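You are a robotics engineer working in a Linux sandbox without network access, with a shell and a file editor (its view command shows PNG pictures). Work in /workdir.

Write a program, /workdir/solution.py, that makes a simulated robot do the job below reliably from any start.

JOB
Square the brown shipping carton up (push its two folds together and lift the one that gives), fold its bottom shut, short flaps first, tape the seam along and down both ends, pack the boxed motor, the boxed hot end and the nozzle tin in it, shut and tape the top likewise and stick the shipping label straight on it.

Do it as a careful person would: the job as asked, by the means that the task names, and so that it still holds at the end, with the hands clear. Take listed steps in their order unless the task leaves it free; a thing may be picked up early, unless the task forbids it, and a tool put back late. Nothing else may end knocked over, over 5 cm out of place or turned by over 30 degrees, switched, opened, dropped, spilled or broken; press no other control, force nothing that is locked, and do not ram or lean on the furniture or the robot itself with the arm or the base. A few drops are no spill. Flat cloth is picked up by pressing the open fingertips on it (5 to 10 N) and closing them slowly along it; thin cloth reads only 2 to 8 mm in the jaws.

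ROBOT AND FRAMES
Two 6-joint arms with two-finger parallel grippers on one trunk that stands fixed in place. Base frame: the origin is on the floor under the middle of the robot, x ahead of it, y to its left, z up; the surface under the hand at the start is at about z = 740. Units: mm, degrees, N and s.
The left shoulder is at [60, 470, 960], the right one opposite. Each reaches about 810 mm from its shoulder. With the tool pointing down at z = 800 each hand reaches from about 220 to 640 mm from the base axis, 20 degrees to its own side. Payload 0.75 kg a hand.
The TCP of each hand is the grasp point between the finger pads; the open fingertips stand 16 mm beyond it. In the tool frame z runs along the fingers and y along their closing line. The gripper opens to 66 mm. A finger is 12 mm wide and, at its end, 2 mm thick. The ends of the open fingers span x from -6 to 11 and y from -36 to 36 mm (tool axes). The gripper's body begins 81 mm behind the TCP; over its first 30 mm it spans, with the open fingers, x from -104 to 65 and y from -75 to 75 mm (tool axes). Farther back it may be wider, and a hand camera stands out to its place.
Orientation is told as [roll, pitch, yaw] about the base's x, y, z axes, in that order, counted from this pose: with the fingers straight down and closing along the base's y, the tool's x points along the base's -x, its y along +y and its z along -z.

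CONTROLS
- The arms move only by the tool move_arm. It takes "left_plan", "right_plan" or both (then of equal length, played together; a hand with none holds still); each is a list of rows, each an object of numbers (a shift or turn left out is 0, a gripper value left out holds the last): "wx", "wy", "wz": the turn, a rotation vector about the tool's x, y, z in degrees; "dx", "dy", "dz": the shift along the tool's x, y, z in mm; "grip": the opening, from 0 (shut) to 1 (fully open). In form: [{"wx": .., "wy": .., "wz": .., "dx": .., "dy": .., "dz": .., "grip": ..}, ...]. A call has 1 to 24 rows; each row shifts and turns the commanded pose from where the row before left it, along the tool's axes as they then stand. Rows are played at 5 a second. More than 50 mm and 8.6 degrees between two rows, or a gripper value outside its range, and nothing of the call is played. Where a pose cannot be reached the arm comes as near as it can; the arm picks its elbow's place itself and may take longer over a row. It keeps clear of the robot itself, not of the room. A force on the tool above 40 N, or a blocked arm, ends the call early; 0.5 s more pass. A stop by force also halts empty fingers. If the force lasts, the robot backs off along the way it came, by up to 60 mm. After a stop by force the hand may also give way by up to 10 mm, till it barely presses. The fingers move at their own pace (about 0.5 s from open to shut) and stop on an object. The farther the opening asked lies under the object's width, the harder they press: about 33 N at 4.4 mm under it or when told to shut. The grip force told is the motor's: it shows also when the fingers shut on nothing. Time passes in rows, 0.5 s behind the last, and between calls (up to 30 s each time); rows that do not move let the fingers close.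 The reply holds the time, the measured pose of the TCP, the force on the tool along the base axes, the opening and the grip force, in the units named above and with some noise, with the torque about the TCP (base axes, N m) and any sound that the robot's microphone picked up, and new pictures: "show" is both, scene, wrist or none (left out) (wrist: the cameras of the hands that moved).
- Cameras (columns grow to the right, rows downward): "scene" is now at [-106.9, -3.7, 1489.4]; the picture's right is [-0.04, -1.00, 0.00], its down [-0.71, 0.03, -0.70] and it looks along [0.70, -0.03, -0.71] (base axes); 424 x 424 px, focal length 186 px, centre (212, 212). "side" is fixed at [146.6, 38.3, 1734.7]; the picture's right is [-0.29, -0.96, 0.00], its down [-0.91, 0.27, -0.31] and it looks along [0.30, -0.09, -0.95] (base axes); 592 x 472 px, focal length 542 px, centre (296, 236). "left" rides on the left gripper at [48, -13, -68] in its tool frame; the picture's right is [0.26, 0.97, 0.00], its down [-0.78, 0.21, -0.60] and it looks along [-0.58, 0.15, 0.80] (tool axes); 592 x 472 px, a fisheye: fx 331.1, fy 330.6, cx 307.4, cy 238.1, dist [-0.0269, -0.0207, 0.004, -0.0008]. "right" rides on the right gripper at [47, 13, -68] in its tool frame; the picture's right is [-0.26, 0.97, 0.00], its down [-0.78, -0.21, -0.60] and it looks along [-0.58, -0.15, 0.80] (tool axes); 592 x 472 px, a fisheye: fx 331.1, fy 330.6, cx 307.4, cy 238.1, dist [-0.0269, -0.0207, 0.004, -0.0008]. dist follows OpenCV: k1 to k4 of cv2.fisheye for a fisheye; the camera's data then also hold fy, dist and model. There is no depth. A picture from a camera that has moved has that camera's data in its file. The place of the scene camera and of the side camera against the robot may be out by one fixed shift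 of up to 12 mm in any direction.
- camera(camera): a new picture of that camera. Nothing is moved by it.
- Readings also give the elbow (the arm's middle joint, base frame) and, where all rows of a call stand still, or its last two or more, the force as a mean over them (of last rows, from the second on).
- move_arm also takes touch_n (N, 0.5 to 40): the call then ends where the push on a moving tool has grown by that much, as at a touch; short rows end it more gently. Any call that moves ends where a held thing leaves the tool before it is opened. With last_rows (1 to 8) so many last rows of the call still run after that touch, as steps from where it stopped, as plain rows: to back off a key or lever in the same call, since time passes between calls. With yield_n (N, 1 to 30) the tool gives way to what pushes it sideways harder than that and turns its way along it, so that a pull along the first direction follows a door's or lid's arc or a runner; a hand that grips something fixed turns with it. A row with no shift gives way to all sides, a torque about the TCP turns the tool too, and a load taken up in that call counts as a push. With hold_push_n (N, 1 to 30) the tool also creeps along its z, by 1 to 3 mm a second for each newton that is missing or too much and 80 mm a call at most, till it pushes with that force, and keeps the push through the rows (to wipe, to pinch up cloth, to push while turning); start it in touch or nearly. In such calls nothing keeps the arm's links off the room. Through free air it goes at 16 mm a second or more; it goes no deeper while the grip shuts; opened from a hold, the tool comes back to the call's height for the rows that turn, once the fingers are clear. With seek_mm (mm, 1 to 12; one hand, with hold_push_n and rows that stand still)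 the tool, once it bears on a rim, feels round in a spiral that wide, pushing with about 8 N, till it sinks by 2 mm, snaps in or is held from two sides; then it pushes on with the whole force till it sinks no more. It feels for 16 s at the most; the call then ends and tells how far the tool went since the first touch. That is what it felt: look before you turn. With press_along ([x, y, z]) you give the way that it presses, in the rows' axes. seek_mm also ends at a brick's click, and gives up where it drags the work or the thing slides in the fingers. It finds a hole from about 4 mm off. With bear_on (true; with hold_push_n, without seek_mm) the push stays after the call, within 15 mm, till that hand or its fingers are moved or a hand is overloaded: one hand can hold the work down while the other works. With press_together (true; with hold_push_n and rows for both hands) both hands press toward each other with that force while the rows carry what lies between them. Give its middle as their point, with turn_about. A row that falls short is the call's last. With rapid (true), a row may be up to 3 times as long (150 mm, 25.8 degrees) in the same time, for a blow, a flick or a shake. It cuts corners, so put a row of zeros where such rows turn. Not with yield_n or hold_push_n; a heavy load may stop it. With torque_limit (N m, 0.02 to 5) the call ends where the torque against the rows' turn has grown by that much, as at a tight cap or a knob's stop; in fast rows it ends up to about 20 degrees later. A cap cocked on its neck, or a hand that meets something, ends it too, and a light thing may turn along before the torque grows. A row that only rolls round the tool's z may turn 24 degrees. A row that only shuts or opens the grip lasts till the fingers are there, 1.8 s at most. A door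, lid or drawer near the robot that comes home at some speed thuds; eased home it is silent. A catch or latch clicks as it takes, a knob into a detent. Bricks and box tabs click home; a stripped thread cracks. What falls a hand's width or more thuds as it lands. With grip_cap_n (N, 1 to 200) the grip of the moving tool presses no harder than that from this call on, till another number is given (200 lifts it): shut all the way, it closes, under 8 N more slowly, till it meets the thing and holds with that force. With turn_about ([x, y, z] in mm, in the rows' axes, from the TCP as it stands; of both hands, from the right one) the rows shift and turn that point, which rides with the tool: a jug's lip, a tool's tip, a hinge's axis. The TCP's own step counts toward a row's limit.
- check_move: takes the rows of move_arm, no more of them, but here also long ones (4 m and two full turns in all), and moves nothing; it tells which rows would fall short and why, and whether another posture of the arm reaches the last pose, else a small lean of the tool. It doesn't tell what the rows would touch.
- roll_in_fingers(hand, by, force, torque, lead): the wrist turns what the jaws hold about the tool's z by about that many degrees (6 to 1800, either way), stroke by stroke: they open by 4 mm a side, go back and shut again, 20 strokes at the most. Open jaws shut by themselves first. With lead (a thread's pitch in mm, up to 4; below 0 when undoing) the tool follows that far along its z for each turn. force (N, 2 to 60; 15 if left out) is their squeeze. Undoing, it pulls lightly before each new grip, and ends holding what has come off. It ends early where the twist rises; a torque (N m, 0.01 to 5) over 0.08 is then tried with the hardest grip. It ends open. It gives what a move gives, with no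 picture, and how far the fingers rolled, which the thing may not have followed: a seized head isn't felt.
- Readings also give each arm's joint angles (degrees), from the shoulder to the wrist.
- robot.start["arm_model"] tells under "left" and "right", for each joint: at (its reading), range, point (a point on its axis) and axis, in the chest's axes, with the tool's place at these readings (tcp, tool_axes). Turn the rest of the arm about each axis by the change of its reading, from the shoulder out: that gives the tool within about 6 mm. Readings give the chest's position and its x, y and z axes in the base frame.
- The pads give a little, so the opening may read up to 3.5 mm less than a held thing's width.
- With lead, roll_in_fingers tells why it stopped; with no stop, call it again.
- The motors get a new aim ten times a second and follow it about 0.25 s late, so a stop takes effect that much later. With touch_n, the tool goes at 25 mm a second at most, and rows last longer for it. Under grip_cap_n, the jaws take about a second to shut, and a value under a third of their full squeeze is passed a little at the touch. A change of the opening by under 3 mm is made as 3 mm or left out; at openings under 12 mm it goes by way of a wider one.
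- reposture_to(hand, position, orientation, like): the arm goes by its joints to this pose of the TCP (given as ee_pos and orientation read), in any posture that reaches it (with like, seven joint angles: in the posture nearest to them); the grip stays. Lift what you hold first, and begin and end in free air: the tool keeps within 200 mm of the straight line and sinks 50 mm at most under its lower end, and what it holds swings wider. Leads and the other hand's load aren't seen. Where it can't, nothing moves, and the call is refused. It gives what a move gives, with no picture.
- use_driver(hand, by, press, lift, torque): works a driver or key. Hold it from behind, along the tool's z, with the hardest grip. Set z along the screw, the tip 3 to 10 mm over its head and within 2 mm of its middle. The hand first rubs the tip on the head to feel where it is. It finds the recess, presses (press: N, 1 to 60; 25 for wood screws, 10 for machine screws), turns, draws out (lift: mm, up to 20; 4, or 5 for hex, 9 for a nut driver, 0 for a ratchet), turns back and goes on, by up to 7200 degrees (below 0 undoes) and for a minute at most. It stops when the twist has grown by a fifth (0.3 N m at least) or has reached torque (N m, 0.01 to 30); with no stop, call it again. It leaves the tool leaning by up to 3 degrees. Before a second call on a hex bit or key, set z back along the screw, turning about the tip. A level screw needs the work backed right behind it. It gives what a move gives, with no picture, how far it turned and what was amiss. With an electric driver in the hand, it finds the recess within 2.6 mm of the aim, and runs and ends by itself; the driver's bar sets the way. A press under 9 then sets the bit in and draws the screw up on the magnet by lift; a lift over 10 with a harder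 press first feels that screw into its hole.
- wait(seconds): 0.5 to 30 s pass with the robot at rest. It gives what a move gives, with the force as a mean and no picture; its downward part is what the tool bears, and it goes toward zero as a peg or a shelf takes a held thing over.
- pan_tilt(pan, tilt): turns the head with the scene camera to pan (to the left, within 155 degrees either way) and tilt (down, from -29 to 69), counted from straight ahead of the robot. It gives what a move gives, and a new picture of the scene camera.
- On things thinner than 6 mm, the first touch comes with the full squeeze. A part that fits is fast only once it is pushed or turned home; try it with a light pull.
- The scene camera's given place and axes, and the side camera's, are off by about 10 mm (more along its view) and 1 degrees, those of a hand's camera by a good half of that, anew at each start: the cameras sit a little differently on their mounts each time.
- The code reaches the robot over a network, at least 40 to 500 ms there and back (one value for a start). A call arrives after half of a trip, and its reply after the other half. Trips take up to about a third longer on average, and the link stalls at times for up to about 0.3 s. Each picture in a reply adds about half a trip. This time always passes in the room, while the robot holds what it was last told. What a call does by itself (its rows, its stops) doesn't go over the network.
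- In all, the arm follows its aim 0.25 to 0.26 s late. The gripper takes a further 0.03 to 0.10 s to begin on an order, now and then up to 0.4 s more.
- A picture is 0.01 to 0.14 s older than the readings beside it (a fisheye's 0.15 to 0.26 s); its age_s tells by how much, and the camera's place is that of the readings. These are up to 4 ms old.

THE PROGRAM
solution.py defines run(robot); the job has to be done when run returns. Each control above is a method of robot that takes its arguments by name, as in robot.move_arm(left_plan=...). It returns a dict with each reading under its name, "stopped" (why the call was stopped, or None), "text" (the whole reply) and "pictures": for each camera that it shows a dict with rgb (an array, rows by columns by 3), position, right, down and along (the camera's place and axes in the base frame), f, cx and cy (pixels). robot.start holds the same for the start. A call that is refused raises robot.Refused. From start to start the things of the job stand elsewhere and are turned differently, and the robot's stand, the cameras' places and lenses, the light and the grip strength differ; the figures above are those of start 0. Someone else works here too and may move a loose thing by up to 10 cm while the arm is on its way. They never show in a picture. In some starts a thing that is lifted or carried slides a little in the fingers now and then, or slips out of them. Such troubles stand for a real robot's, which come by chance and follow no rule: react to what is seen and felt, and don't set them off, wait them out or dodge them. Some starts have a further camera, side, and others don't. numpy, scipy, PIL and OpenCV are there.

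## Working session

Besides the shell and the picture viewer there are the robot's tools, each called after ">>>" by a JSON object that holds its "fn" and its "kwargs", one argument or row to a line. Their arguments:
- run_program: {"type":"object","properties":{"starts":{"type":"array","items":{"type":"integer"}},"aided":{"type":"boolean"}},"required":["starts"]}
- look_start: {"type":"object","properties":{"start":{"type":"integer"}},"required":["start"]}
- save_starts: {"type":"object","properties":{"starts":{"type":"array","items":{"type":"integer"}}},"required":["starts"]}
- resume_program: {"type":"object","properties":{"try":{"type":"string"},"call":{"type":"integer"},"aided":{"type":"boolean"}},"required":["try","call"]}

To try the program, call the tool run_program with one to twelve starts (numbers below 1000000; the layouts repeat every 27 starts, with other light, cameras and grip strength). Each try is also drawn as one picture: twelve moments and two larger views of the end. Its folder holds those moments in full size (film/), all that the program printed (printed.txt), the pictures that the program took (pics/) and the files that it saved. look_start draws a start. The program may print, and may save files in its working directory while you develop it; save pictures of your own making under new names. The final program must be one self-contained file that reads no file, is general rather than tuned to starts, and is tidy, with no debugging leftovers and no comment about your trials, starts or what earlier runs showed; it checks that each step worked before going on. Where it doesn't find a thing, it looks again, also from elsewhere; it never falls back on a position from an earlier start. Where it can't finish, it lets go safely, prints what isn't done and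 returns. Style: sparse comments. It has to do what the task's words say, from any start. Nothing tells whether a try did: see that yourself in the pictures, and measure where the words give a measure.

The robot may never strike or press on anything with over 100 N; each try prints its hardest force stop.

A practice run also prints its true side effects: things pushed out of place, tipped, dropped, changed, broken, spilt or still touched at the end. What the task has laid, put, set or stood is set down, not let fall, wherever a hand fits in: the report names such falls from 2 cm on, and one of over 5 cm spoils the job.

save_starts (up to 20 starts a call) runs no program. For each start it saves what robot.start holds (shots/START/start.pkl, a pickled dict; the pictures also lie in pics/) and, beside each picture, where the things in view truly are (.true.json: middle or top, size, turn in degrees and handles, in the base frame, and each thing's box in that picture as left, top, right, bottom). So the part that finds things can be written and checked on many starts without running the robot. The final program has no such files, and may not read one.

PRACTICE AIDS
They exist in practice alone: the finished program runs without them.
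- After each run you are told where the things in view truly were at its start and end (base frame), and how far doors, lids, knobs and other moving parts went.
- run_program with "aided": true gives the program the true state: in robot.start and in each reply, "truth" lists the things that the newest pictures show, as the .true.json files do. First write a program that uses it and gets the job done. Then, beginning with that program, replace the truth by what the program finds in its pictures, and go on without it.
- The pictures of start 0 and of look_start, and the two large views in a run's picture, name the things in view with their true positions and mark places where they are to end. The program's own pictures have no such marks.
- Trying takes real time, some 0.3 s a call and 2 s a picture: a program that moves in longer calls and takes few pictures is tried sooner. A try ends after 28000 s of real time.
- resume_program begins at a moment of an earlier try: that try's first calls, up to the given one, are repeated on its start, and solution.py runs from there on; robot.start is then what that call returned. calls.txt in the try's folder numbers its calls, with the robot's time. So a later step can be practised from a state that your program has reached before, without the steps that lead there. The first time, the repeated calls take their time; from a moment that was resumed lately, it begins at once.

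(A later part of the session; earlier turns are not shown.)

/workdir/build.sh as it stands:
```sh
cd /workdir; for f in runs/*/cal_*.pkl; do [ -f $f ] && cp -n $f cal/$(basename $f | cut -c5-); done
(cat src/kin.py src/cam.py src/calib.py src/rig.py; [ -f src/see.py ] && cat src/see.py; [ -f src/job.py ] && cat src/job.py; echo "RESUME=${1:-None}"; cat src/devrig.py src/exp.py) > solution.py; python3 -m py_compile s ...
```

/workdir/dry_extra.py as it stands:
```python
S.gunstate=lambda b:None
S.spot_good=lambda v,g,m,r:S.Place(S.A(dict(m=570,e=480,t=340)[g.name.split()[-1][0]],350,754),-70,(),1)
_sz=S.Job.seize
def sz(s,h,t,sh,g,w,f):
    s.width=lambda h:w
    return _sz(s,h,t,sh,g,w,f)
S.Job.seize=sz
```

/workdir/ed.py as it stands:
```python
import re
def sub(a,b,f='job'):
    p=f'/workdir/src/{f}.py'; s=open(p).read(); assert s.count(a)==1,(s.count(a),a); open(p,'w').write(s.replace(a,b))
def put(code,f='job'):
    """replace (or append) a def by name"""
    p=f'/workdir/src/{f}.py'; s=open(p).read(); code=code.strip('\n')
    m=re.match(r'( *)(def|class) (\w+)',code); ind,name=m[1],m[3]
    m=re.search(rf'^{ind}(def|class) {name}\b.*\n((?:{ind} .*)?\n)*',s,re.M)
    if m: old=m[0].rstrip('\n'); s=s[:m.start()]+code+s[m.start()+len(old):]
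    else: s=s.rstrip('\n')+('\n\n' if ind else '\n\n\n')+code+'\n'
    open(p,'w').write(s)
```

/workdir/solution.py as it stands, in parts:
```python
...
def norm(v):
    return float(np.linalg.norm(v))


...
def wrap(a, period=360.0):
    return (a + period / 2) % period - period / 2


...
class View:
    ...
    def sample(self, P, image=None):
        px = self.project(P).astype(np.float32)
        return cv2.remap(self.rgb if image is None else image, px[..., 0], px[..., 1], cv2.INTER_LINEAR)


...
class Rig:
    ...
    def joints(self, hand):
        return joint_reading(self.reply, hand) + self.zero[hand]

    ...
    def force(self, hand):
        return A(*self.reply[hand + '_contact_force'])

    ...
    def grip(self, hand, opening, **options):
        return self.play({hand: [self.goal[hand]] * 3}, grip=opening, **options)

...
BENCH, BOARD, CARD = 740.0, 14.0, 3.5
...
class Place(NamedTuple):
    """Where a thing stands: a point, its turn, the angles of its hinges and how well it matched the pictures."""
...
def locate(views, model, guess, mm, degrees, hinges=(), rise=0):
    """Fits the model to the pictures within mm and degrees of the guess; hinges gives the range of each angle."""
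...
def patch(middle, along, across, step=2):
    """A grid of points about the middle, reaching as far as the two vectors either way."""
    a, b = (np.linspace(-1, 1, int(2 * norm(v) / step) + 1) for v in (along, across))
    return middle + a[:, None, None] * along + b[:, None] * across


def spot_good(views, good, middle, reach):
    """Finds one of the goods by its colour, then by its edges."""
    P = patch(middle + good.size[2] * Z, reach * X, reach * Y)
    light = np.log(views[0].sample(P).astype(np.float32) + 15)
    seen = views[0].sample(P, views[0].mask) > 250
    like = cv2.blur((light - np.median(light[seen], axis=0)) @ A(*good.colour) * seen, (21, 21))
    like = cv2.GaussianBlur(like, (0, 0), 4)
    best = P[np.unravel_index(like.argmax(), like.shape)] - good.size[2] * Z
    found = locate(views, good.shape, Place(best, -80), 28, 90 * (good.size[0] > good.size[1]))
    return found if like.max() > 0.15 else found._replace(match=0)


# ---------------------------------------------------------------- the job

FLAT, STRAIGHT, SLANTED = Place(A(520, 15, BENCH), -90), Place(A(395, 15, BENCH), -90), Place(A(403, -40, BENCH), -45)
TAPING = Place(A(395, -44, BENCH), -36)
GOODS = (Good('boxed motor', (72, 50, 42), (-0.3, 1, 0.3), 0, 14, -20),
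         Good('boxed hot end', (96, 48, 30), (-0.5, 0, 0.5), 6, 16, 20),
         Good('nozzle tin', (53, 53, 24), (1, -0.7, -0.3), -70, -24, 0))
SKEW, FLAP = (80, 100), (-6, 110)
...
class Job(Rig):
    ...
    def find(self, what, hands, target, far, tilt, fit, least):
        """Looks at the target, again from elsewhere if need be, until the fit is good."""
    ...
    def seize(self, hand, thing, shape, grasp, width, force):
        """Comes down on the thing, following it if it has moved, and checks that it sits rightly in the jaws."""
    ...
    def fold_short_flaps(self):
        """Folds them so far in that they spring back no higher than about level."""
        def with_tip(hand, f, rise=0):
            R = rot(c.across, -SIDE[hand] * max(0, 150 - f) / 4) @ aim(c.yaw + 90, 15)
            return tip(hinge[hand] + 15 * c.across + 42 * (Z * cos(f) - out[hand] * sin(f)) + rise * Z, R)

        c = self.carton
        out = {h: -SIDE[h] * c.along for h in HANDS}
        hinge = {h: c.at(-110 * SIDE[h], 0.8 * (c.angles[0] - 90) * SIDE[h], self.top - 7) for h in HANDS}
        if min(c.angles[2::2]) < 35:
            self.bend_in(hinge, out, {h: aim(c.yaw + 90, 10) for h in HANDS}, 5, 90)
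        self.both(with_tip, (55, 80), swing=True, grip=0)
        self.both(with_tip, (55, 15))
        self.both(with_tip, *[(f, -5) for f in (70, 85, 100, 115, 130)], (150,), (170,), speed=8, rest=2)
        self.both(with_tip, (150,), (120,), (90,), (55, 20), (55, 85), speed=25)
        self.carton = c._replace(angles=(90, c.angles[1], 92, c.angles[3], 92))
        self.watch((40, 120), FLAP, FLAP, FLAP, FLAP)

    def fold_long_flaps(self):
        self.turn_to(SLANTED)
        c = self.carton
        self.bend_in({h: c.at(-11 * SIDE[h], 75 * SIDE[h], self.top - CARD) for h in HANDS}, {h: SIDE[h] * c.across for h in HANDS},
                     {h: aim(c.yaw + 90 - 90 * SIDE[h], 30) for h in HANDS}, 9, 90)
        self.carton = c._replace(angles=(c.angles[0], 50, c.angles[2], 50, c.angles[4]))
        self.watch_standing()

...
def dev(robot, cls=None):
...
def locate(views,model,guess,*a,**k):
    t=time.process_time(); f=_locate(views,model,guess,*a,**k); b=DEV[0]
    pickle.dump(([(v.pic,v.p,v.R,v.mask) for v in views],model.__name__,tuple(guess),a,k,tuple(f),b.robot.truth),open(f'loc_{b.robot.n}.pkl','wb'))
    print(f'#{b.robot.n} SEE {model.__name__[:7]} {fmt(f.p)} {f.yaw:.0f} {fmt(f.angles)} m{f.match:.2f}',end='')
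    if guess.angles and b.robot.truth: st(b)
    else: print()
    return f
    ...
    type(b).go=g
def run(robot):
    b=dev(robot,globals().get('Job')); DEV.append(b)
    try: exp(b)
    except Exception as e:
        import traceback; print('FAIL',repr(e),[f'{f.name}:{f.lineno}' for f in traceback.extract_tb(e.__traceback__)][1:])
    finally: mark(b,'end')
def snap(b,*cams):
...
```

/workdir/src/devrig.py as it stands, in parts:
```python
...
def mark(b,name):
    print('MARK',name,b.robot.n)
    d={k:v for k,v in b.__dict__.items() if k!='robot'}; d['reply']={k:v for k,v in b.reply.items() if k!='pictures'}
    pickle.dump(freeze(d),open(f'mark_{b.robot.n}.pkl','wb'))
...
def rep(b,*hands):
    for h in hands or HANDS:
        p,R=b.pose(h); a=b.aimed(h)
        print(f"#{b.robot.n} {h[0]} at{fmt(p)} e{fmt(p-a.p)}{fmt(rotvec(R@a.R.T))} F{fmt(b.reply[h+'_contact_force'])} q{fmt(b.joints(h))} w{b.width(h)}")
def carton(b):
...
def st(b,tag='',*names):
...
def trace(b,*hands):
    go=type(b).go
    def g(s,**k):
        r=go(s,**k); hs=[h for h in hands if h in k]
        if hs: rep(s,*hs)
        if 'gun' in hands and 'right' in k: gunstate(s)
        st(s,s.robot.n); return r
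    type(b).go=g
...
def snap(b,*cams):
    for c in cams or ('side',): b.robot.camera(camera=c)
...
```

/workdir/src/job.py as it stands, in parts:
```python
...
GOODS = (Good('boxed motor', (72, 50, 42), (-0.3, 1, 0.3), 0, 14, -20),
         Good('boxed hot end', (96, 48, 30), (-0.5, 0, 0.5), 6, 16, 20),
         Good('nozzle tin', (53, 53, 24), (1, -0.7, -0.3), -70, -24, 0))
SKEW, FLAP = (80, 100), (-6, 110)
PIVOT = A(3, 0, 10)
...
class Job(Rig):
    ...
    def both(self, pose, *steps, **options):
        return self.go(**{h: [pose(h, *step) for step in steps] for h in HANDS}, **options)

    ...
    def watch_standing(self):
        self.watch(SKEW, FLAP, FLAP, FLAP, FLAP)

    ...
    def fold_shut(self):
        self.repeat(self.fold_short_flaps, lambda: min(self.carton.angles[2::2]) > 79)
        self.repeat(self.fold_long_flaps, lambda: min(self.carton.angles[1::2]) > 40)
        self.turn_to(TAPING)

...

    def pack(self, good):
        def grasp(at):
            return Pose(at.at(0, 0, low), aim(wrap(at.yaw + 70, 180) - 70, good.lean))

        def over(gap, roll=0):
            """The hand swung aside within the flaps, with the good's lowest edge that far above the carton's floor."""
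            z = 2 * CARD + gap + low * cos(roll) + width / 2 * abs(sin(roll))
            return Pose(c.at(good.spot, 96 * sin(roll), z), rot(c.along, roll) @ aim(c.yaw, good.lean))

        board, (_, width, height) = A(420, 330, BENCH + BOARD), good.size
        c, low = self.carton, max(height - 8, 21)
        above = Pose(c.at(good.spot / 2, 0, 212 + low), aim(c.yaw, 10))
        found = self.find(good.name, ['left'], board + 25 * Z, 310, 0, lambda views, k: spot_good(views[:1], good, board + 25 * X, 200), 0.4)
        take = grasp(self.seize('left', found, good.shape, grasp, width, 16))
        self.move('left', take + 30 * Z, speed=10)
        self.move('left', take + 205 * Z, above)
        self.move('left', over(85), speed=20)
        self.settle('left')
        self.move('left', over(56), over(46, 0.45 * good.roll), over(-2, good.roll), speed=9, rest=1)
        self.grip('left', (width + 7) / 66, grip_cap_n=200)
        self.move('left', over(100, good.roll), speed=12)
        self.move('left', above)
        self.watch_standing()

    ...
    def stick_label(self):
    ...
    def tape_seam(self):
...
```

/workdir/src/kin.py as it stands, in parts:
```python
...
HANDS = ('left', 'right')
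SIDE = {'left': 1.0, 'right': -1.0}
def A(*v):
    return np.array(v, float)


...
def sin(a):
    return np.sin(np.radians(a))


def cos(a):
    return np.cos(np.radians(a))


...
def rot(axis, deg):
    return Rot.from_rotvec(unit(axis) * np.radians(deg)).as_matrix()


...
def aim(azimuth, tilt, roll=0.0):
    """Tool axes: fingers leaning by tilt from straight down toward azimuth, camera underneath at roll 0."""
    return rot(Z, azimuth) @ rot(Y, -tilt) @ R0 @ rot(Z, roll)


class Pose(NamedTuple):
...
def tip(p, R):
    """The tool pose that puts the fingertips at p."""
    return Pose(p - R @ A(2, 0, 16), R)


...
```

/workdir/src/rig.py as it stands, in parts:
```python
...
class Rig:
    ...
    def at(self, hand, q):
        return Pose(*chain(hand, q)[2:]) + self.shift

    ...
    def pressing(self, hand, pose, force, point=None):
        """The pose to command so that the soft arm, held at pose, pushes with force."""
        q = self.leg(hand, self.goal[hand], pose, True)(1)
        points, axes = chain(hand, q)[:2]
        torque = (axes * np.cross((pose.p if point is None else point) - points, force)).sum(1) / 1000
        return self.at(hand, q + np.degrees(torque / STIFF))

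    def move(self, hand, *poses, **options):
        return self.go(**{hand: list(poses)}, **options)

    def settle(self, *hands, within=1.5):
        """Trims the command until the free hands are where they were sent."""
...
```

>>> {"fn": "resume_program", "kwargs": {
  "try": "084_start0",
  "call": 235,
  "aided": true
}}

```text
start 0: the program ran to its end; ended at 596 s after 72 calls; force stops 1, the hardest at 40 N; side effects: carton is still touched; carton back is still touched; boxed hot end was let fall 3 cm into its place; picture: runs/089_start0/film.png
truly, at the start (base frame, mm): brown shipping carton middle [442.0, 99.0, 742.0], turned -83.0 degrees; boxed motor middle [524.0, 314.0, 775.0], turned -95.0 degrees; brown shipping carton inside top [398.0, 94.0, 818.0], turned -83.0 degrees; boxed hot end middle [433.0, 330.0, 769.0], turned -104.0 degrees; nozzle tin middle [344.0, 342.0, 766.0], turned -100.0 degrees; shipping label middle [396.0, -428.0, 829.0], turned -93.0 degrees; brown shipping carton back bottom flap middle [373.0, -61.0, 751.0], turned to 0.0 degrees (shut 90.0, open 0.0); brown shipping carton back wall middle [461.0, -50.0, 751.0], turned to 178.0 degrees (shut 90.0, open 0.0); brown shipping carton front bottom flap middle [354.0, 88.0, 742.0], turned to 0.0 degrees (shut 90.0, open 0.0); brown shipping carton left bottom flap middle [354.0, 123.0, 748.0], turned to 0.0 degrees (shut 90.0, open 0.0); brown shipping carton back top flap middle [550.0, -38.0, 751.0], turned to 0.0 degrees (shut 90.0, open 0.0); red tape gun middle [466.0, -283.0, 783.0], turned -1.0 degrees; order board middle [435.0, 330.0, 747.0], turned -100.0 degrees; brown shipping carton left wall middle [438.0, 134.0, 748.0], turned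 to 2.0 degrees (shut 90.0, open 0.0); brown shipping carton front top flap middle [531.0, 110.0, 742.0], turned to 0.0 degrees (shut 90.0, open 0.0); brown shipping carton left top flap middle [522.0, 145.0, 748.0], turned to 0.0 degrees (shut 90.0, open 0.0)
truly, at the end (base frame, mm): brown shipping carton middle [471.0, 18.0, 865.0], turned -91.0 degrees; boxed motor middle [350.0, 21.0, 845.0], turned -91.0 degrees; brown shipping carton inside top [392.0, 22.0, 824.0], turned -91.0 degrees; boxed hot end middle [436.0, 7.0, 834.0], turned -88.0 degrees; nozzle tin middle [392.0, 83.0, 840.0], turned -106.0 degrees; shipping label middle [396.0, -428.0, 829.0], turned -93.0 degrees; brown shipping carton left bottom flap middle [395.0, 92.0, 826.0], turned to 89.9 degrees (shut 90.0, open 0.0); brown shipping carton left wall middle [396.0, 127.0, 875.0], turned to 87.5 degrees (shut 90.0, open 0.0); brown shipping carton front bottom flap middle [430.0, 22.0, 816.0], turned to 90.2 degrees (shut 90.0, open 0.0); brown shipping carton back bottom flap middle [353.0, 16.0, 820.0], turned to 90.2 degrees (shut 90.0, open 0.0); brown shipping carton back wall middle [317.0, 14.0, 872.0], turned to 92.5 degrees (shut 90.0, open 0.0); brown shipping carton left top flap middle [400.0, 123.0, 960.0], turned to -1.2 degrees (shut 90.0, open 0.0); brown shipping carton right bottom flap middle [389.0, -55.0, 817.0], turned to 89.9 degrees (shut 90.0, open 0.0); brown shipping carton front top flap middle [476.0, 12.0, 953.0], turned to -1.5 degrees (shut 90.0, open 0.0); brown shipping carton back top flap middle [321.0, 8.0, 961.0], turned to -1.5 degrees (shut 90.0, open 0.0); brown shipping carton right wall middle [392.0, -96.0, 862.0], turned to 87.5 degrees (shut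 90.0, open 0.0)
truly, parts that move: brown shipping carton back bottom flap turns from 90 (shut) to 0 (open) degrees: 0 at the start, 0 to 90.2 on the way, 90.2 at the end; brown shipping carton back wall turns from 90 (shut) to 0 (open) degrees: 178 at the start, 92.5 to 178 on the way, 92.5 at the end; brown shipping carton front bottom flap turns from 90 (shut) to 0 (open) degrees: 0 at the start, 0 to 90.2 on the way, 90.2 at the end; brown shipping carton left bottom flap turns from 90 (shut) to 0 (open) degrees: 0 at the start, 0 to 89.9 on the way, 89.9 at the end; brown shipping carton back top flap turns from 90 (shut) to 0 (open) degrees: 0 at the start, -1.5 to 1.1 on the way, -1.5 at the end; brown shipping carton left wall turns from 90 (shut) to 0 (open) degrees: 2 at the start, 2 to 87.5 on the way, 87.5 at the end; brown shipping carton front top flap turns from 90 (shut) to 0 (open) degrees: 0 at the start, -6.7 to 0 on the way, -1.5 at the end; brown shipping carton left top flap turns from 90 (shut) to 0 (open) degrees: 0 at the start, -1.2 to 0 on the way, -1.2 at the end
#238 SEE shape [514 321 754] -94 [] m0.59
#244 SEE shape [515 319 750] -94 [] m0.78
#247 SEE shape [512 320 750] -94 [] m0.87
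#259 SEE upright [393 13 740] -88 [92 -2 0 1 -3] m0.34 T  bb=90 lb=90 rb=90 a=88 c[394 9 792] l-90/0 hz1.00
 T  bb=90 lb=90 rb=90 a=88 c[394 9 792] l-90/0 hz1.00 |  motor [358 10 767] y-91.0 t3
#262 SEE shape [424 334 754] -104 [] m0.55
#268 SEE shape [474 322 750] -103 [] m0.78
#273 SEE shape [473 324 748] -103 [] m0.85
#276 SEE shape [470 323 750] -102 [] m0.89
#287 SEE upright [396 14 740] -90 [92 -3 0 0 -3] m0.35 T  bb=90 lb=90 rb=90 a=88 c[397 11 792] l-91/-0 hz1.00
 T  bb=90 lb=90 rb=90 a=88 c[397 11 792] l-91/-0 hz1.00 | ot end [440 -1 761] y-89.0 t3
#290 SEE shape [336 345 754] -80 [] m0.86
#294 SEE shape [336 344 750] -80 [] m0.79
#297 SEE shape [332 343 748] -80 [] m0.91
STOP 307 stopped in row 3 (left hand): the force on the tool passed its limit at 40 
FAIL Trouble('an arm was stopped in row 3 (left hand): the force on the tool passed its limit at 40 N (the readings are from after the stop); the commanded pose is now the measured one') ['exp:1245', 'pack:1079', 'move:405', 'go:381', 'play:363']
MARK end 307
```

```bash
cd /workdir; cat > src/exp.py <<'E'
def exp(b):
    c=b.carton
    def P(w,z,roll=0): return Pose(c.at(0,w+96*sin(roll),z),rot(c.along,roll)@aim(c.yaw,14))
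    b.move('left',P(0,245),swing=True,grip=0.75)
    for w in (0,4,-4,7,-7,10,-10,14):
        cc=carton(b)[0]; c=c._replace(p=A(cc[0]-1.5,cc[1]+4,740))
        b.move('left',P(w,120),speed=20); b.settle('left')
        try: b.move('left',P(w,80),speed=6)
        except Trouble: pass
        print(w,end=' '); rep(b,'left'); print('   tq',b.reply['left_ft_torque'],end=''); st(b)
        if w==0: snap(b,'right')
        b.move('left',P(w,130),speed=20)
E
sh build.sh "('084_start0',235)"
```

```text
(no output)
```

>>> {"fn": "resume_program", "kwargs": {
  "try": "084_start0",
  "call": 235,
  "aided": true
}}

```text
start 0: the program ran to its end; ended at 528 s after 43 calls; force stops 0; side effects: none; picture: runs/090_start0/film.png
truly, at the start (base frame, mm): brown shipping carton middle [442.0, 99.0, 742.0], turned -83.0 degrees; boxed motor middle [524.0, 314.0, 775.0], turned -95.0 degrees; brown shipping carton inside top [398.0, 94.0, 818.0], turned -83.0 degrees; boxed hot end middle [433.0, 330.0, 769.0], turned -104.0 degrees; nozzle tin middle [344.0, 342.0, 766.0], turned -100.0 degrees; shipping label middle [396.0, -428.0, 829.0], turned -93.0 degrees; brown shipping carton back bottom flap middle [373.0, -61.0, 751.0], turned to 0.0 degrees (shut 90.0, open 0.0); brown shipping carton back wall middle [461.0, -50.0, 751.0], turned to 178.0 degrees (shut 90.0, open 0.0); brown shipping carton front bottom flap middle [354.0, 88.0, 742.0], turned to 0.0 degrees (shut 90.0, open 0.0); brown shipping carton left bottom flap middle [354.0, 123.0, 748.0], turned to 0.0 degrees (shut 90.0, open 0.0); brown shipping carton back top flap middle [550.0, -38.0, 751.0], turned to 0.0 degrees (shut 90.0, open 0.0); red tape gun middle [466.0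, -283.0, 783.0], turned -1.0 degrees; order board middle [435.0, 330.0, 747.0], turned -100.0 degrees; brown shipping carton left wall middle [438.0, 134.0, 748.0], turned to 2.0 degrees (shut 90.0, open 0.0); brown shipping carton front top flap middle [531.0, 110.0, 742.0], turned to 0.0 degrees (shut 90.0, open 0.0); brown shipping carton left top flap middle [522.0, 145.0, 748.0], turned to 0.0 degrees (shut 90.0, open 0.0)
truly, at the end (base frame, mm): brown shipping carton middle [473.0, 10.0, 792.0], turned -91.0 degrees; boxed motor middle [524.0, 314.0, 775.0], turned -95.0 degrees; brown shipping carton inside top [396.0, 11.0, 748.0], turned -91.0 degrees; boxed hot end middle [433.0, 330.0, 769.0], turned -104.0 degrees; nozzle tin middle [344.0, 342.0, 766.0], turned -100.0 degrees; shipping label middle [396.0, -428.0, 829.0], turned -93.0 degrees; brown shipping carton front top flap middle [473.0, 10.0, 881.0], turned to -1.0 degrees (shut 90.0, open 0.0); brown shipping carton back top flap middle [320.0, 5.0, 881.0], turned to 0.7 degrees (shut 90.0, open 0.0); brown shipping carton left top flap middle [397.0, 121.0, 877.0], turned to -1.2 degrees (shut 90.0, open 0.0); brown shipping carton right top flap middle [395.0, -104.0, 877.0], turned to 0.4 degrees (shut 90.0, open 0.0); brown shipping carton back wall middle [319.0, 5.0, 792.0], turned to 92.5 degrees (shut 90.0, open 0.0); brown shipping carton front bottom flap middle [435.0, 11.0, 742.0], turned to 90.2 degrees (shut 90.0, open 0.0); brown shipping carton left wall middle [397.0, 120.0, 792.0], turned to 87.5 degrees (shut 90.0, open 0.0); brown shipping carton right wall middle [395.0, -104.0, 792.0], turned to 87.5 degrees (shut 90.0, open 0.0); brown shipping carton back bottom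 flap middle [357.0, 5.0, 742.0], turned to 90.2 degrees (shut 90.0, open 0.0); brown shipping carton left bottom flap middle [398.0, 82.0, 746.0], turned to 89.9 degrees (shut 90.0, open 0.0)
truly, parts that move: brown shipping carton back bottom flap turns from 90 (shut) to 0 (open) degrees: 0 at the start, 0 to 90.2 on the way, 90.2 at the end; brown shipping carton back wall turns from 90 (shut) to 0 (open) degrees: 178 at the start, 92.5 to 178 on the way, 92.5 at the end; brown shipping carton front bottom flap turns from 90 (shut) to 0 (open) degrees: 0 at the start, 0 to 90.2 on the way, 90.2 at the end; brown shipping carton left bottom flap turns from 90 (shut) to 0 (open) degrees: 0 at the start, 0 to 89.9 on the way, 89.9 at the end; brown shipping carton back top flap turns from 90 (shut) to 0 (open) degrees: 0 at the start, 0 to 7.5 on the way, 0.7 at the end; brown shipping carton left wall turns from 90 (shut) to 0 (open) degrees: 2 at the start, 2 to 87.5 on the way, 87.5 at the end; brown shipping carton front top flap turns from 90 (shut) to 0 (open) degrees: 0 at the start, -1.3 to 0 on the way, -1 at the end; brown shipping carton left top flap turns from 90 (shut) to 0 (open) degrees: 0 at the start, -1.2 to 0 on the way, -1.2 at the end
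0 #241 l at[396 12 818] e[0 0 -2][0 -0 -0] F[1 -2 4] q[51 44 68 10 57 -44] w49.9
   tq [0.25, 0.13, -0.09] T  bb=90 fb=90 lb=90 rb=90 a=88 c[397 8 792] l-91/-0 hz1.00
4 #248 l at[414 11 845] e[15 -2 25][-2 -3 -0] F[3 -2 19] q[50 43 66 10 58 -44] w49.9
   tq [0.67, -0.73, 0.2] T  bb=90 fb=90 lb=90 rb=90 a=88 c[399 8 797] l-91/0 hz1.00
-4 #253 l at[400 9 849] e[10 -3 29][-3 -1 1] F[-2 9 24] q[50 41 68 11 57 -43] w49.9
   tq [0.77, 1.82, -0.59] T  bb=90 bt=6 fb=90 rb=90 a=88 c[396 8 792] l-91/0 hz1.00
7 #258 l at[416 9 845] e[14 -4 25][-3 -3 -0] F[4 -2 19] q[49 43 66 10 58 -45] w49.9
   tq [0.7, -0.77, 0.14] T  bb=90 fb=90 lb=90 rb=90 a=88 c[399 8 797] l-91/-0 hz1.00
-7 #263 l at[396 9 848] e[8 -3 28][-3 -1 0] F[4 1 26] q[51 40 69 12 57 -43] w49.9
   tq [0.85, 1.97, -0.68] T  bb=90 bt=6 fb=90 rb=90 a=88 c[396 8 792] l-91/0 hz1.00
10 #268 l at[419 9 846] e[14 -4 26][-2 -3 -0] F[1 3 20] q[49 43 64 10 58 -45] w49.9
   tq [0.78, -0.87, 0.13] T  bb=90 fb=90 lb=90 rb=90 a=88 c[399 8 797] l-91/0 hz1.00
-10 #273 l at[395 10 849] e[10 -2 29][-3 -1 1] F[2 2 25] q[51 40 70 11 56 -43] w49.9
   tq [0.76, 1.73, -0.6] T  bb=90 bt=8 fb=90 rb=90 a=88 c[396 8 792] l-91/0 hz1.00
14 #277 l at[422 11 846] e[14 -2 26][-2 -3 -0] F[3 -2 20] q[49 44 64 10 59 -45] w49.9
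   tq [0.74, -0.72, 0.11] T  bb=90 fb=90 rb=90 a=88 c[399 8 796] l-91/0 hz1.00
MARK end 278
```

```bash
cd /workdir; cat > /tmp/e.py <<'E'
from ed import *
sub('''    def pack(self, good):''','''    def spread_long_flaps(self):
        """Bends them outward, for the hand is as wide as the carton."""
        def within(hand, f, force=0, rise=0):
            out = -SIDE[hand] * c.across
            way, face = Z * cos(f) + out * sin(f), out * cos(f) - Z * sin(f)
            point = c.at(0, 0, self.top - 2 + rise) + 77 * out + 55 * way - 5 * face
            return self.pressing(hand, tip(point, aim(c.yaw + 90 - 90 * SIDE[hand] - 15, 40)), force * face)

        c = self.carton
        self.both(within, (-25, 0, 60), swing=True, grip=0)
        self.both(within, (-25,), *[(f, f / 7) for f in (0, 25, 50, 75)], speed=12, rest=2)
        self.both(within, (45,), (10,), (-10, 0, 60), speed=20)
        self.watch_standing()

    def pack(self, good):''')
sub("(-6, 110)","(-40, 110)")
E
./py /tmp/e.py; cat > src/exp.py <<'E'
def exp(b):
    trace(b,*HANDS)
    b.spread_long_flaps()
E
sh build.sh "('084_start0',235)"; ./py dry.py spread
```

```text
spread_long_flaps:1067 left [348 20 964] [45 22 85 41 57 -77]
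spread_long_flaps:1067 right [442 5 964] [45 30 72 27 45 -44]
spread_long_flaps:1068 left [251 22 860] [55 23 106 53 39 -90]
spread_long_flaps:1068 right [530 -12 852] [38 50 57 31 46 -53]
spread_long_flaps:1069 left [335 20 970] [47 20 87 41 56 -76]
spread_long_flaps:1069 right [456 5 970] [44 32 68 27 48 -44]
dry ok
```

>>> {"fn": "resume_program", "kwargs": {
  "try": "084_start0",
  "call": 235,
  "aided": true
}}

```text
start 0: the program ran to its end; ended at 493 s after 7 calls; force stops 0; side effects: none; picture: runs/091_start0/film.png
truly, at the start (base frame, mm): brown shipping carton middle [442.0, 99.0, 742.0], turned -83.0 degrees; boxed motor middle [524.0, 314.0, 775.0], turned -95.0 degrees; brown shipping carton inside top [398.0, 94.0, 818.0], turned -83.0 degrees; boxed hot end middle [433.0, 330.0, 769.0], turned -104.0 degrees; nozzle tin middle [344.0, 342.0, 766.0], turned -100.0 degrees; shipping label middle [396.0, -428.0, 829.0], turned -93.0 degrees; brown shipping carton back bottom flap middle [373.0, -61.0, 751.0], turned to 0.0 degrees (shut 90.0, open 0.0); brown shipping carton back wall middle [461.0, -50.0, 751.0], turned to 178.0 degrees (shut 90.0, open 0.0); brown shipping carton front bottom flap middle [354.0, 88.0, 742.0], turned to 0.0 degrees (shut 90.0, open 0.0); brown shipping carton left bottom flap middle [354.0, 123.0, 748.0], turned to 0.0 degrees (shut 90.0, open 0.0); brown shipping carton back top flap middle [550.0, -38.0, 751.0], turned to 0.0 degrees (shut 90.0, open 0.0); red tape gun middle [466.0, -283.0, 783.0], turned -1.0 degrees; order board middle [435.0, 330.0, 747.0], turned -100.0 degrees; brown shipping carton left wall middle [438.0, 134.0, 748.0], turned to 2.0 degrees (shut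 90.0, open 0.0); brown shipping carton front top flap middle [531.0, 110.0, 742.0], turned to 0.0 degrees (shut 90.0, open 0.0); brown shipping carton left top flap middle [522.0, 145.0, 748.0], turned to 0.0 degrees (shut 90.0, open 0.0)
truly, at the end (base frame, mm): brown shipping carton middle [466.0, 20.0, 792.0], turned -88.0 degrees; boxed motor middle [524.0, 314.0, 775.0], turned -95.0 degrees; brown shipping carton inside top [390.0, 17.0, 748.0], turned -88.0 degrees; boxed hot end middle [433.0, 330.0, 769.0], turned -104.0 degrees; nozzle tin middle [344.0, 342.0, 766.0], turned -100.0 degrees; shipping label middle [396.0, -428.0, 829.0], turned -93.0 degrees; brown shipping carton left top flap middle [385.0, 126.0, 877.0], turned to -1.2 degrees (shut 90.0, open 0.0); brown shipping carton right top flap middle [394.0, -98.0, 877.0], turned to 0.4 degrees (shut 90.0, open 0.0); brown shipping carton back top flap middle [288.0, 6.0, 872.0], turned to -40.3 degrees (shut 90.0, open 0.0); brown shipping carton left wall middle [385.0, 125.0, 792.0], turned to 87.5 degrees (shut 90.0, open 0.0); brown shipping carton front top flap middle [489.0, 20.0, 874.0], turned to -36.4 degrees (shut 90.0, open 0.0); brown shipping carton right wall middle [394.0, -98.0, 792.0], turned to 87.5 degrees (shut 90.0, open 0.0); brown shipping carton back wall middle [313.0, 7.0, 792.0], turned to 92.5 degrees (shut 90.0, open 0.0); brown shipping carton left bottom flap middle [388.0, 87.0, 746.0], turned to 89.9 degrees (shut 90.0, open 0.0); brown shipping carton back bottom flap middle [351.0, 9.0, 742.0], turned to 90.2 degrees (shut 90.0, open 0.0); brown shipping carton right bottom flap middle [391.0, -60.0, 746.0], turned to 89.9 degrees (shut 90.0, open 0.0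)
truly, parts that move: brown shipping carton back bottom flap turns from 90 (shut) to 0 (open) degrees: 0 at the start, 0 to 90.2 on the way, 90.2 at the end; brown shipping carton back wall turns from 90 (shut) to 0 (open) degrees: 178 at the start, 92.5 to 178 on the way, 92.5 at the end; brown shipping carton front bottom flap turns from 90 (shut) to 0 (open) degrees: 0 at the start, 0 to 90.2 on the way, 90.2 at the end; brown shipping carton left bottom flap turns from 90 (shut) to 0 (open) degrees: 0 at the start, 0 to 89.9 on the way, 89.9 at the end; brown shipping carton back top flap turns from 90 (shut) to 0 (open) degrees: 0 at the start, -81.2 to 1.1 on the way, -40.3 at the end; brown shipping carton left wall turns from 90 (shut) to 0 (open) degrees: 2 at the start, 2 to 87.5 on the way, 87.5 at the end; brown shipping carton front top flap turns from 90 (shut) to 0 (open) degrees: 0 at the start, -74.1 to 0 on the way, -36.4 at the end; brown shipping carton left top flap turns from 90 (shut) to 0 (open) degrees: 0 at the start, -1.2 to 0 on the way, -1.2 at the end
#236 l at[346 22 962] e[-2 2 -3][0 -0 -0] F[-6 6 0] q[46 22 86 41 57 -77] w0.0
#236 r at[435 3 977] e[-7 -2 13][-1 -1 1] F[-9 -8 -1] q[46 29 72 25 47 -44] w0.0
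 T 236 bb=90 fb=90 lb=90 a=88 c[397 8 792] l-91/-0 hz1.00
#237 l at[264 26 864] e[13 5 4][-1 -0 2] F[6 -1 8] q[53 22 106 53 39 -90] w0.0
#237 r at[522 -5 879] e[-8 7 27][0 -2 2] F[-10 -5 6] q[39 48 57 30 48 -53] w0.0
 T 237 bb=90 bt=-81 fb=90 ft=-74 lb=90 a=88 c[387 14 792] l-90/-0 hz1.00
#238 l at[334 23 963] e[-1 2 -7][1 0 0] F[0 -1 -6] q[47 21 87 41 56 -76] w0.0
#238 r at[451 4 981] e[-5 -1 11][-1 -1 1] F[1 1 -6] q[45 31 67 25 50 -43] w0.0
 T 238 bb=90 bt=-40 ft=-36 lb=90 rb=90 a=88 c[390 13 792] l-88/0 hz1.00
#239 l at[294 175 1091] e[0 2 -6][1 0 0] F[6 -7 3] q[51 -9 95 1 75 -3] w66.1
#239 r at[294 -155 1109] e[-4 -5 13][-1 -1 1] F[6 7 3] q[54 -6 88 -1 78 -2] w66.1
 T 239 bb=90 bt=-40 ft=-36 lb=90 rb=90 a=88 c[390 13 792] l-88/0 hz1.00
#242 SEE upright [387 18 740] -87 [92 -40 -1 -32 -2] m0.40 T  bb=90 bt=-40 ft=-36 lb=90 rb=90 a=88 c[390 13 792] l-88/0 hz1.00
MARK end 242
```

```bash
cd /workdir; cat > /tmp/e.py <<'E'
from ed import *
sub("(0, 25, 50, 75)]","(0, 20, 40, 63)]")
sub("(-0.3, 1, 0.3), 0, 14, -20)","(-0.3, 1, 0.3), 0, 14, -16)")
sub("(-0.5, 0, 0.5), 6, 16, 20)","(-0.5, 0, 0.5), 8, 16, 16)")
sub("(1, -0.7, -0.3), -70, -24, 0)","(1, -0.7, -0.3), -68, -21, 0)")
put('''
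    def pack(self, good):
        def grasp(at):
            return Pose(at.at(0, 0, low), aim(wrap(at.yaw + 70, 180) - 70, good.lean))

        board, (_, width, height) = A(420, 330, BENCH + BOARD), good.size
        c, low = self.carton, max(height - 6, 28)
        above = Pose(c.at(good.spot / 2, 0, 212 + low), aim(c.yaw, 10))
        put = Pose(c.at(good.spot, 2.1 * good.roll, 10 + low * cos(good.roll) + width / 2 * abs(sin(good.roll))),
                   rot(c.along, good.roll) @ aim(c.yaw, good.lean))
        found = self.find(good.name, ['left'], board + 25 * Z, 310, 0, lambda views, k: spot_good(views[:1], good, board + 25 * X, 200), 0.4)
        take = grasp(self.seize('left', found, good.shape, grasp, width, 16))
        self.move('left', take + 30 * Z, speed=10)
        self.move('left', take + 205 * Z, above)
        self.move('left', put + 75 * Z, speed=20)
        self.settle('left')
        self.move('left', put, speed=9, rest=1)
        self.grip('left', (width + 9) / 66, grip_cap_n=200)
        self.move('left', put + 100 * Z, speed=12)
        self.move('left', above)
        self.watch_standing()
''')
put('''
    def bend_in(self, hinge, out, lean, force, start):
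        """Bends two opposite flaps in at once, each with the pad of the outer finger."""
        def with_pad(hand, f, push=0, rise=0):
            face, R = out[hand] * cos(f) + Z * sin(f), rot(np.cross(Z, out[hand]), 25) @ lean[hand]
            point = hinge[hand] + 58 * (Z * cos(f) - out[hand] * sin(f)) + CARD * face + rise * Z
            return self.pressing(hand, tip(point - 15 * np.sign(out[hand] @ R[:, 1]) * R[:, 1], R), -push * face)

        self.both(with_pad, (start, 0, 75), swing=True, grip=0.45)
        self.both(with_pad, (start, 0, 30))
        self.settle(*HANDS, within=3)
        self.both(with_pad, (start,), *[(f, np.clip((f - start - 10) / 5, 0, force)) for f in np.linspace(start + 10, 90, 7)], speed=9, rest=1)
        self.both(with_pad, (65,), (40,), (40, 0, 60), speed=20)
''')
sub("for h in HANDS}, 5, 90)","for h in HANDS}, 5, -10)")
sub("for h in HANDS}, 9, 90)","for h in HANDS}, 9, min(c.angles[1::2]) - 10)")
E
./py /tmp/e.py; sh build.sh; cat > /tmp/t.py <<'E'
from solution import *
c=SLANTED
for h in HANDS:
    out=SIDE[h]*c.across; R=rot(np.cross(Z,out),25)@aim(c.yaw+90-90*SIDE[h],30)
    M=np.array([c.along,out,Z])
    print(h,(M@R).T)
E
./py /tmp/t.py
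```

```text
left [[-0.87 -0.21 -0.45]
 [ 0.    0.91 -0.42]
 [ 0.5  -0.37 -0.78]]
right [[ 0.87 -0.21 -0.45]
 [-0.    0.91 -0.42]
 [-0.5  -0.37 -0.78]]
```

```bash
cd /workdir && cat > /tmp/e.py <<'E'
from ed import *
sub("9, min(c.angles[1::2]) - 10)","9, 1.4 * min(0, np.mean(c.angles[1::2])) - 10)")
sub("np.clip((f - start - 10) / 5, 0, force)) for f in np.linspace(start + 10, 90, 7)","min(force, (f - start / 2) / 5)) for f in np.linspace(start / 2, 90, 7)")
E
./py /tmp/e.py; cat > src/exp.py <<'E'
def exp(b):
    b.spread_long_flaps()
    for g in GOODS: b.pack(g); st(b,'',g.name)
    mark(b,'packed')
    b.fold_shut(); mark(b,'shut')
    b.tape_seam(); mark(b,'taped')
    print(b.stick_label())
E
sh build.sh "('084_start0',235)"; ./py dry.py
```

```text
True
dry ok
```

>>> {"fn": "resume_program", "kwargs": {
  "try": "084_start0",
  "call": 235,
  "aided": true
}}

```text
start 0: the program ran to its end; ended at 743 s after 137 calls; force stops 1, the hardest at 40 N; side effects: carton back top is still touched; carton front top is still touched; picture: runs/092_start0/film.png
truly, at the start (base frame, mm): brown shipping carton middle [442.0, 99.0, 742.0], turned -83.0 degrees; boxed motor middle [524.0, 314.0, 775.0], turned -95.0 degrees; brown shipping carton inside top [398.0, 94.0, 818.0], turned -83.0 degrees; boxed hot end middle [433.0, 330.0, 769.0], turned -104.0 degrees; nozzle tin middle [344.0, 342.0, 766.0], turned -100.0 degrees; shipping label middle [396.0, -428.0, 829.0], turned -93.0 degrees; brown shipping carton back bottom flap middle [373.0, -61.0, 751.0], turned to 0.0 degrees (shut 90.0, open 0.0); brown shipping carton back wall middle [461.0, -50.0, 751.0], turned to 178.0 degrees (shut 90.0, open 0.0); brown shipping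 carton front bottom flap middle [354.0, 88.0, 742.0], turned to 0.0 degrees (shut 90.0, open 0.0); brown shipping carton left bottom flap middle [354.0, 123.0, 748.0], turned to 0.0 degrees (shut 90.0, open 0.0); brown shipping carton back top flap middle [550.0, -38.0, 751.0], turned to 0.0 degrees (shut 90.0, open 0.0); red tape gun middle [466.0, -283.0, 783.0], turned -1.0 degrees; order board middle [435.0, 330.0, 747.0], turned -100.0 degrees; brown shipping carton left wall middle [438.0, 134.0, 748.0], turned to 2.0 degrees (shut 90.0, open 0.0); brown shipping carton front top flap middle [531.0, 110.0, 742.0], turned to 0.0 degrees (shut 90.0, open 0.0); brown shipping carton left top flap middle [522.0, 145.0, 748.0], turned to 0.0 degrees (shut 90.0, open 0.0)
truly, at the end (base frame, mm): brown shipping carton middle [461.0, 23.0, 792.0], turned -42.0 degrees; boxed motor middle [378.0, -64.0, 766.0], turned -40.0 degrees; brown shipping carton inside top [410.0, -35.0, 748.0], turned -42.0 degrees; boxed hot end middle [441.0, -11.0, 762.0], turned -37.0 degrees; nozzle tin middle [356.0, 6.0, 759.0], turned -62.0 degrees; shipping label middle [396.0, -428.0, 829.0], turned -93.0 degrees; brown shipping carton front top flap middle [455.0, 17.0, 880.0], turned to 12.8 degrees (shut 90.0, open 0.0); brown shipping carton back top flap middle [367.0, -81.0, 879.0], turned to 21.3 degrees (shut 90.0, open 0.0); brown shipping carton right top flap middle [465.0, -83.0, 845.0], turned to 80.5 degrees (shut 90.0, open 0.0); brown shipping carton left top flap middle [353.0, 14.0, 842.0], turned to 86.1 degrees (shut 90.0, open 0.0); brown shipping carton back wall middle [357.0, -91.0, 792.0], turned to 89.4 degrees (shut 90.0, open 0.0); brown shipping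 carton right wall middle [493.0, -108.0, 792.0], turned to 90.6 degrees (shut 90.0, open 0.0); brown shipping carton left wall middle [325.0, 40.0, 792.0], turned to 90.6 degrees (shut 90.0, open 0.0); brown shipping carton front bottom flap middle [435.0, -6.0, 742.0], turned to 90.1 degrees (shut 90.0, open 0.0); brown shipping carton back bottom flap middle [383.0, -62.0, 742.0], turned to 90.1 degrees (shut 90.0, open 0.0); brown shipping carton right bottom flap middle [465.0, -83.0, 745.0], turned to 89.8 degrees (shut 90.0, open 0.0)
truly, parts that move: brown shipping carton back bottom flap turns from 90 (shut) to 0 (open) degrees: 0 at the start, 0 to 90.2 on the way, 90.1 at the end; brown shipping carton back wall turns from 90 (shut) to 0 (open) degrees: 178 at the start, 89.4 to 178 on the way, 89.4 at the end; brown shipping carton front bottom flap turns from 90 (shut) to 0 (open) degrees: 0 at the start, 0 to 90.2 on the way, 90.1 at the end; brown shipping carton left bottom flap turns from 90 (shut) to 0 (open) degrees: 0 at the start, 0 to 89.9 on the way, 89.8 at the end; brown shipping carton back top flap turns from 90 (shut) to 0 (open) degrees: 0 at the start, -64.2 to 21.3 on the way, 21.3 at the end; brown shipping carton left wall turns from 90 (shut) to 0 (open) degrees: 2 at the start, 2 to 90.6 on the way, 90.6 at the end; brown shipping carton front top flap turns from 90 (shut) to 0 (open) degrees: 0 at the start, -59.3 to 12.8 on the way, 12.8 at the end; brown shipping carton left top flap turns from 90 (shut) to 0 (open) degrees: 0 at the start, -1.2 to 152.3 on the way, 86.1 at the end
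#242 SEE upright [385 18 740] -87 [92 -30 -1 -25 -2] m0.37 T  bb=90 bt=-30 ft=-28 lb=90 rb=90 a=88 c[388 13 792] l-88/0 hz1.00
#245 SEE shape [514 321 754] -94 [] m0.54
#251 SEE shape [517 319 752] -94 [] m0.75
#254 SEE shape [514 319 750] -94 [] m0.87
#268 SEE upright [382 18 740] -86 [92 -30 -1 -26 -2] m0.39 T  bb=90 bt=-30 ft=-28 lb=90 rb=90 a=88 c[384 14 792] l-87/-0 hz1.00
 T  bb=90 bt=-30 ft=-28 lb=90 rb=90 a=88 c[384 14 792] l-87/-0 hz1.00 |  motor [344 13 767] y-88.0 t3
#271 SEE shape [424 334 754] -103 [] m0.61
#277 SEE shape [474 322 750] -102 [] m0.76
#279 SEE shape [478 322 749] -103 [] m0.82
#282 SEE shape [479 321 750] -103 [] m0.88
#296 SEE upright [383 18 740] -86 [92 -31 -1 -25 -1] m0.39 T  bb=90 bt=-30 ft=-28 lb=90 rb=90 a=88 c[385 14 792] l-87/-0 hz1.00
 T  bb=90 bt=-30 ft=-28 lb=90 rb=90 a=88 c[385 14 792] l-87/-0 hz1.00 | ot end [425 10 762] y-86.0 t0
#299 SEE shape [378 137 754] -80 [] m0.19
#302 SEE shape [378 142 754] -80 [] m0.17
#305 SEE shape [335 345 754] -80 [] m0.88
#311 SEE shape [336 345 749] -80 [] m0.79
#314 SEE shape [334 345 749] -80 [] m0.85
#326 SEE upright [382 18 740] -86 [92 -33 -1 -26 -2] m0.39 T  bb=90 bt=-30 ft=-28 lb=90 rb=90 a=88 c[385 14 792] l-87/-0 hz1.00
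 T  bb=90 bt=-30 ft=-28 lb=90 rb=90 a=88 c[385 14 792] l-87/-0 hz1.00 | le tin [380 80 759] y-105.0 t0
MARK packed 326
#340 SEE upright [381 19 740] -85 [93 -31 77 -25 85] m0.44 T  bb=90 bt=-30 ft=-28 lb=90 lt=82 rb=90 rt=74 a=88 c[383 16 792] l-87/-0 hz1.00
#348 SEE upright [379 21 740] -84 [92 -34 84 -25 90] m0.43 T  bb=90 bt=-30 ft=-28 lb=90 lt=86 rb=90 rt=79 a=88 c[381 18 792] l-86/-0 hz1.00
#357 SEE upright [398 -34 740] -54 [93 -25 82 -22 90] m0.45 T  bt=-22 fb=90 ft=-24 lb=90 lt=86 rt=79 a=88 c[399 -39 792] l-55/-0 hz1.00
#366 SEE upright [403 -36 740] -46 [93 -25 81 -19 90] m0.44 T  bt=-22 fb=90 ft=-21 lb=90 lt=86 rt=79 a=88 c[403 -40 792] l-47/-0 hz1.00
STOP 372 stopped in row 23 (right hand): the force on the tool passed its limit at 4
FAIL Trouble('an arm was stopped in row 23 (right hand): the force on the tool passed its limit at 40 N (the readings are from after the stop); the commanded pose is now the measured one') ['exp:1259', 'fold_shut:935', 'repeat:747', 'fold_long_flaps:928', 'bend_in:904', 'both:724', 'go:381', 'play:363']
MARK end 372
```

```bash
cd /workdir; cat > /tmp/e.py <<'E'
from ed import *
sub("        self.both(with_tip, (55, 15))\n","        self.both(with_tip, (55, 15))\n        self.settle(*HANDS, within=3)\n")
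sub("(0, 20, 40, 63)]","(0, 20, 40, 55)]")
put('''
def spot_good(views, good, middle, reach):
    """Finds one of the goods by its colour, then by its edges."""
    P = patch(middle + good.size[2] * Z, 1.3 * reach * X, reach * Y)
    light = np.log(views[0].sample(P).astype(np.float32) + 15)
    seen = views[0].sample(P, views[0].mask) > 250
    like = (light - np.median(light[seen], axis=0)) @ A(*good.colour) * seen
    like = cv2.GaussianBlur(cv2.blur(like, (21, 21)) - 0.8 * cv2.blur(like, (55, 55)), (0, 0), 4)
    found = []
    for _ in range(2):
        best = P[np.unravel_index(like.argmax(), like.shape)]
        if like.max() > 0.1 and not any(f.match > 0.5 for f in found):
            found.append(locate(views, good.shape, Place(best - good.size[2] * Z, -80), 28, 90 * (good.size[0] > good.size[1])))
        like[np.linalg.norm(P - best, axis=-1) < 60] = 0
    return max(found, key=lambda f: f.match, default=Place(middle, 0))
''','see')
sub("board + 25 * X, 200)","board + 25 * X, 180)")
sub("""def run(robot):
    b=dev(robot,globals().get('Job')); DEV.append(b)""","""LOG=[]; _play=Rig.play
def play(s,paths,**k):
    import traceback
    who=[f.name for f in traceback.extract_stack() if f.name not in('go','both','move','play','g')][-1]
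    _play(s,paths,**k)
    for h,p in paths.items(): LOG.append((who,h,s.goal[h],s.way[h],s.trim[h],s.joints(h),sum(np.array_equal(q,p[-1]) for q in p),s.force(h)))
Rig.play=play
def run(robot):
    b=dev(robot,globals().get('Job')); DEV.append(b)""",'devrig')
sub("    finally: mark(b,'end')","    finally: mark(b,'end'); pickle.dump(LOG,open('log.pkl','wb')); print('cpu',round(time.process_time()))",'devrig')
E
./py /tmp/e.py; cat runs/080*/solution.py | tail -12; cat runs/077*/solution.py | tail -12; cat runs/084*/solution.py | tail -14
```

```text
def run(robot):
    b=dev(robot,globals().get('Job')); DEV.append(b)
    try: exp(b)
    except Exception as e:
        import traceback; print('FAIL',repr(e),[f'{f.name}:{f.lineno}' for f in traceback.extract_tb(e.__traceback__)][1:])
    finally: mark(b,'end')
def snap(b,*cams):
    for c in cams or ('side',): b.robot.camera(camera=c)
def exp(b):
    trace(b)
    b.repeat(b.push_folds_together,lambda:b.carton.angles[0]>72,1); mark(b,'square')
    b.fold_shut()
    type(b).go=g
def run(robot):
    b=dev(robot,globals().get('Job')); DEV.append(b)
    try: exp(b)
    finally: mark(b,'end')
def exp(b):
    b.level(); b.repeat(b.slide_flat,lambda:b.carton.near(FLAT,15,5)); mark(b,'flat')
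    trace(b)
    print(b.take_back_flap(),b.width('right')); mark(b,'pinched')
    b.open_tube(); mark(b,'stood')
    b.repeat(b.push_folds_together,lambda:b.carton.angles[0]>72,2); mark(b,'square')
    b.fold_shut()
    G=Rot.align_vectors([unit(v),-R[:,1]],[unit(A(93.7,16.6,0)),Y],weights=[1000,1])[0].as_matrix()
    P=h+G@A(234,-33.5,0); u=v@R; o=f" gun t{atan2(u[2],u[0]):.0f} sk{atan2(u[1],np.hypot(u[0],u[2]))+10:.0f} reach{fmt((P-p-R@PIVOT)@G)} F{fmt(b.force('right'))} q3={b.joints('right')[2]:.0f}"
    try:
        c,l,w,hh,a=carton(b); l=heading(b.carton.yaw+wrap(atan2(l[1],l[0])-b.carton.yaw,180)); o+=f" swz{fmt(np.array([-l,np.cross(Z,l),Z])@(P-c-54*Z))}"
    except Exception: pass
    print(o,end='')
def exp(b):
    b.carton=b.carton._replace(angles=(88,90,90,90,90))
    b.turn_to(STRAIGHT); mark(b,'straight')
    trace(b)
    b.lay_down(); mark(b,'lying')
    b.stand_upright(); b.park('right'); mark(b,'upright')
    for g in GOODS: b.pack(g); b.look('scene'); st(b,'',g.name)
    b.watch_standing(); snap(b)
```

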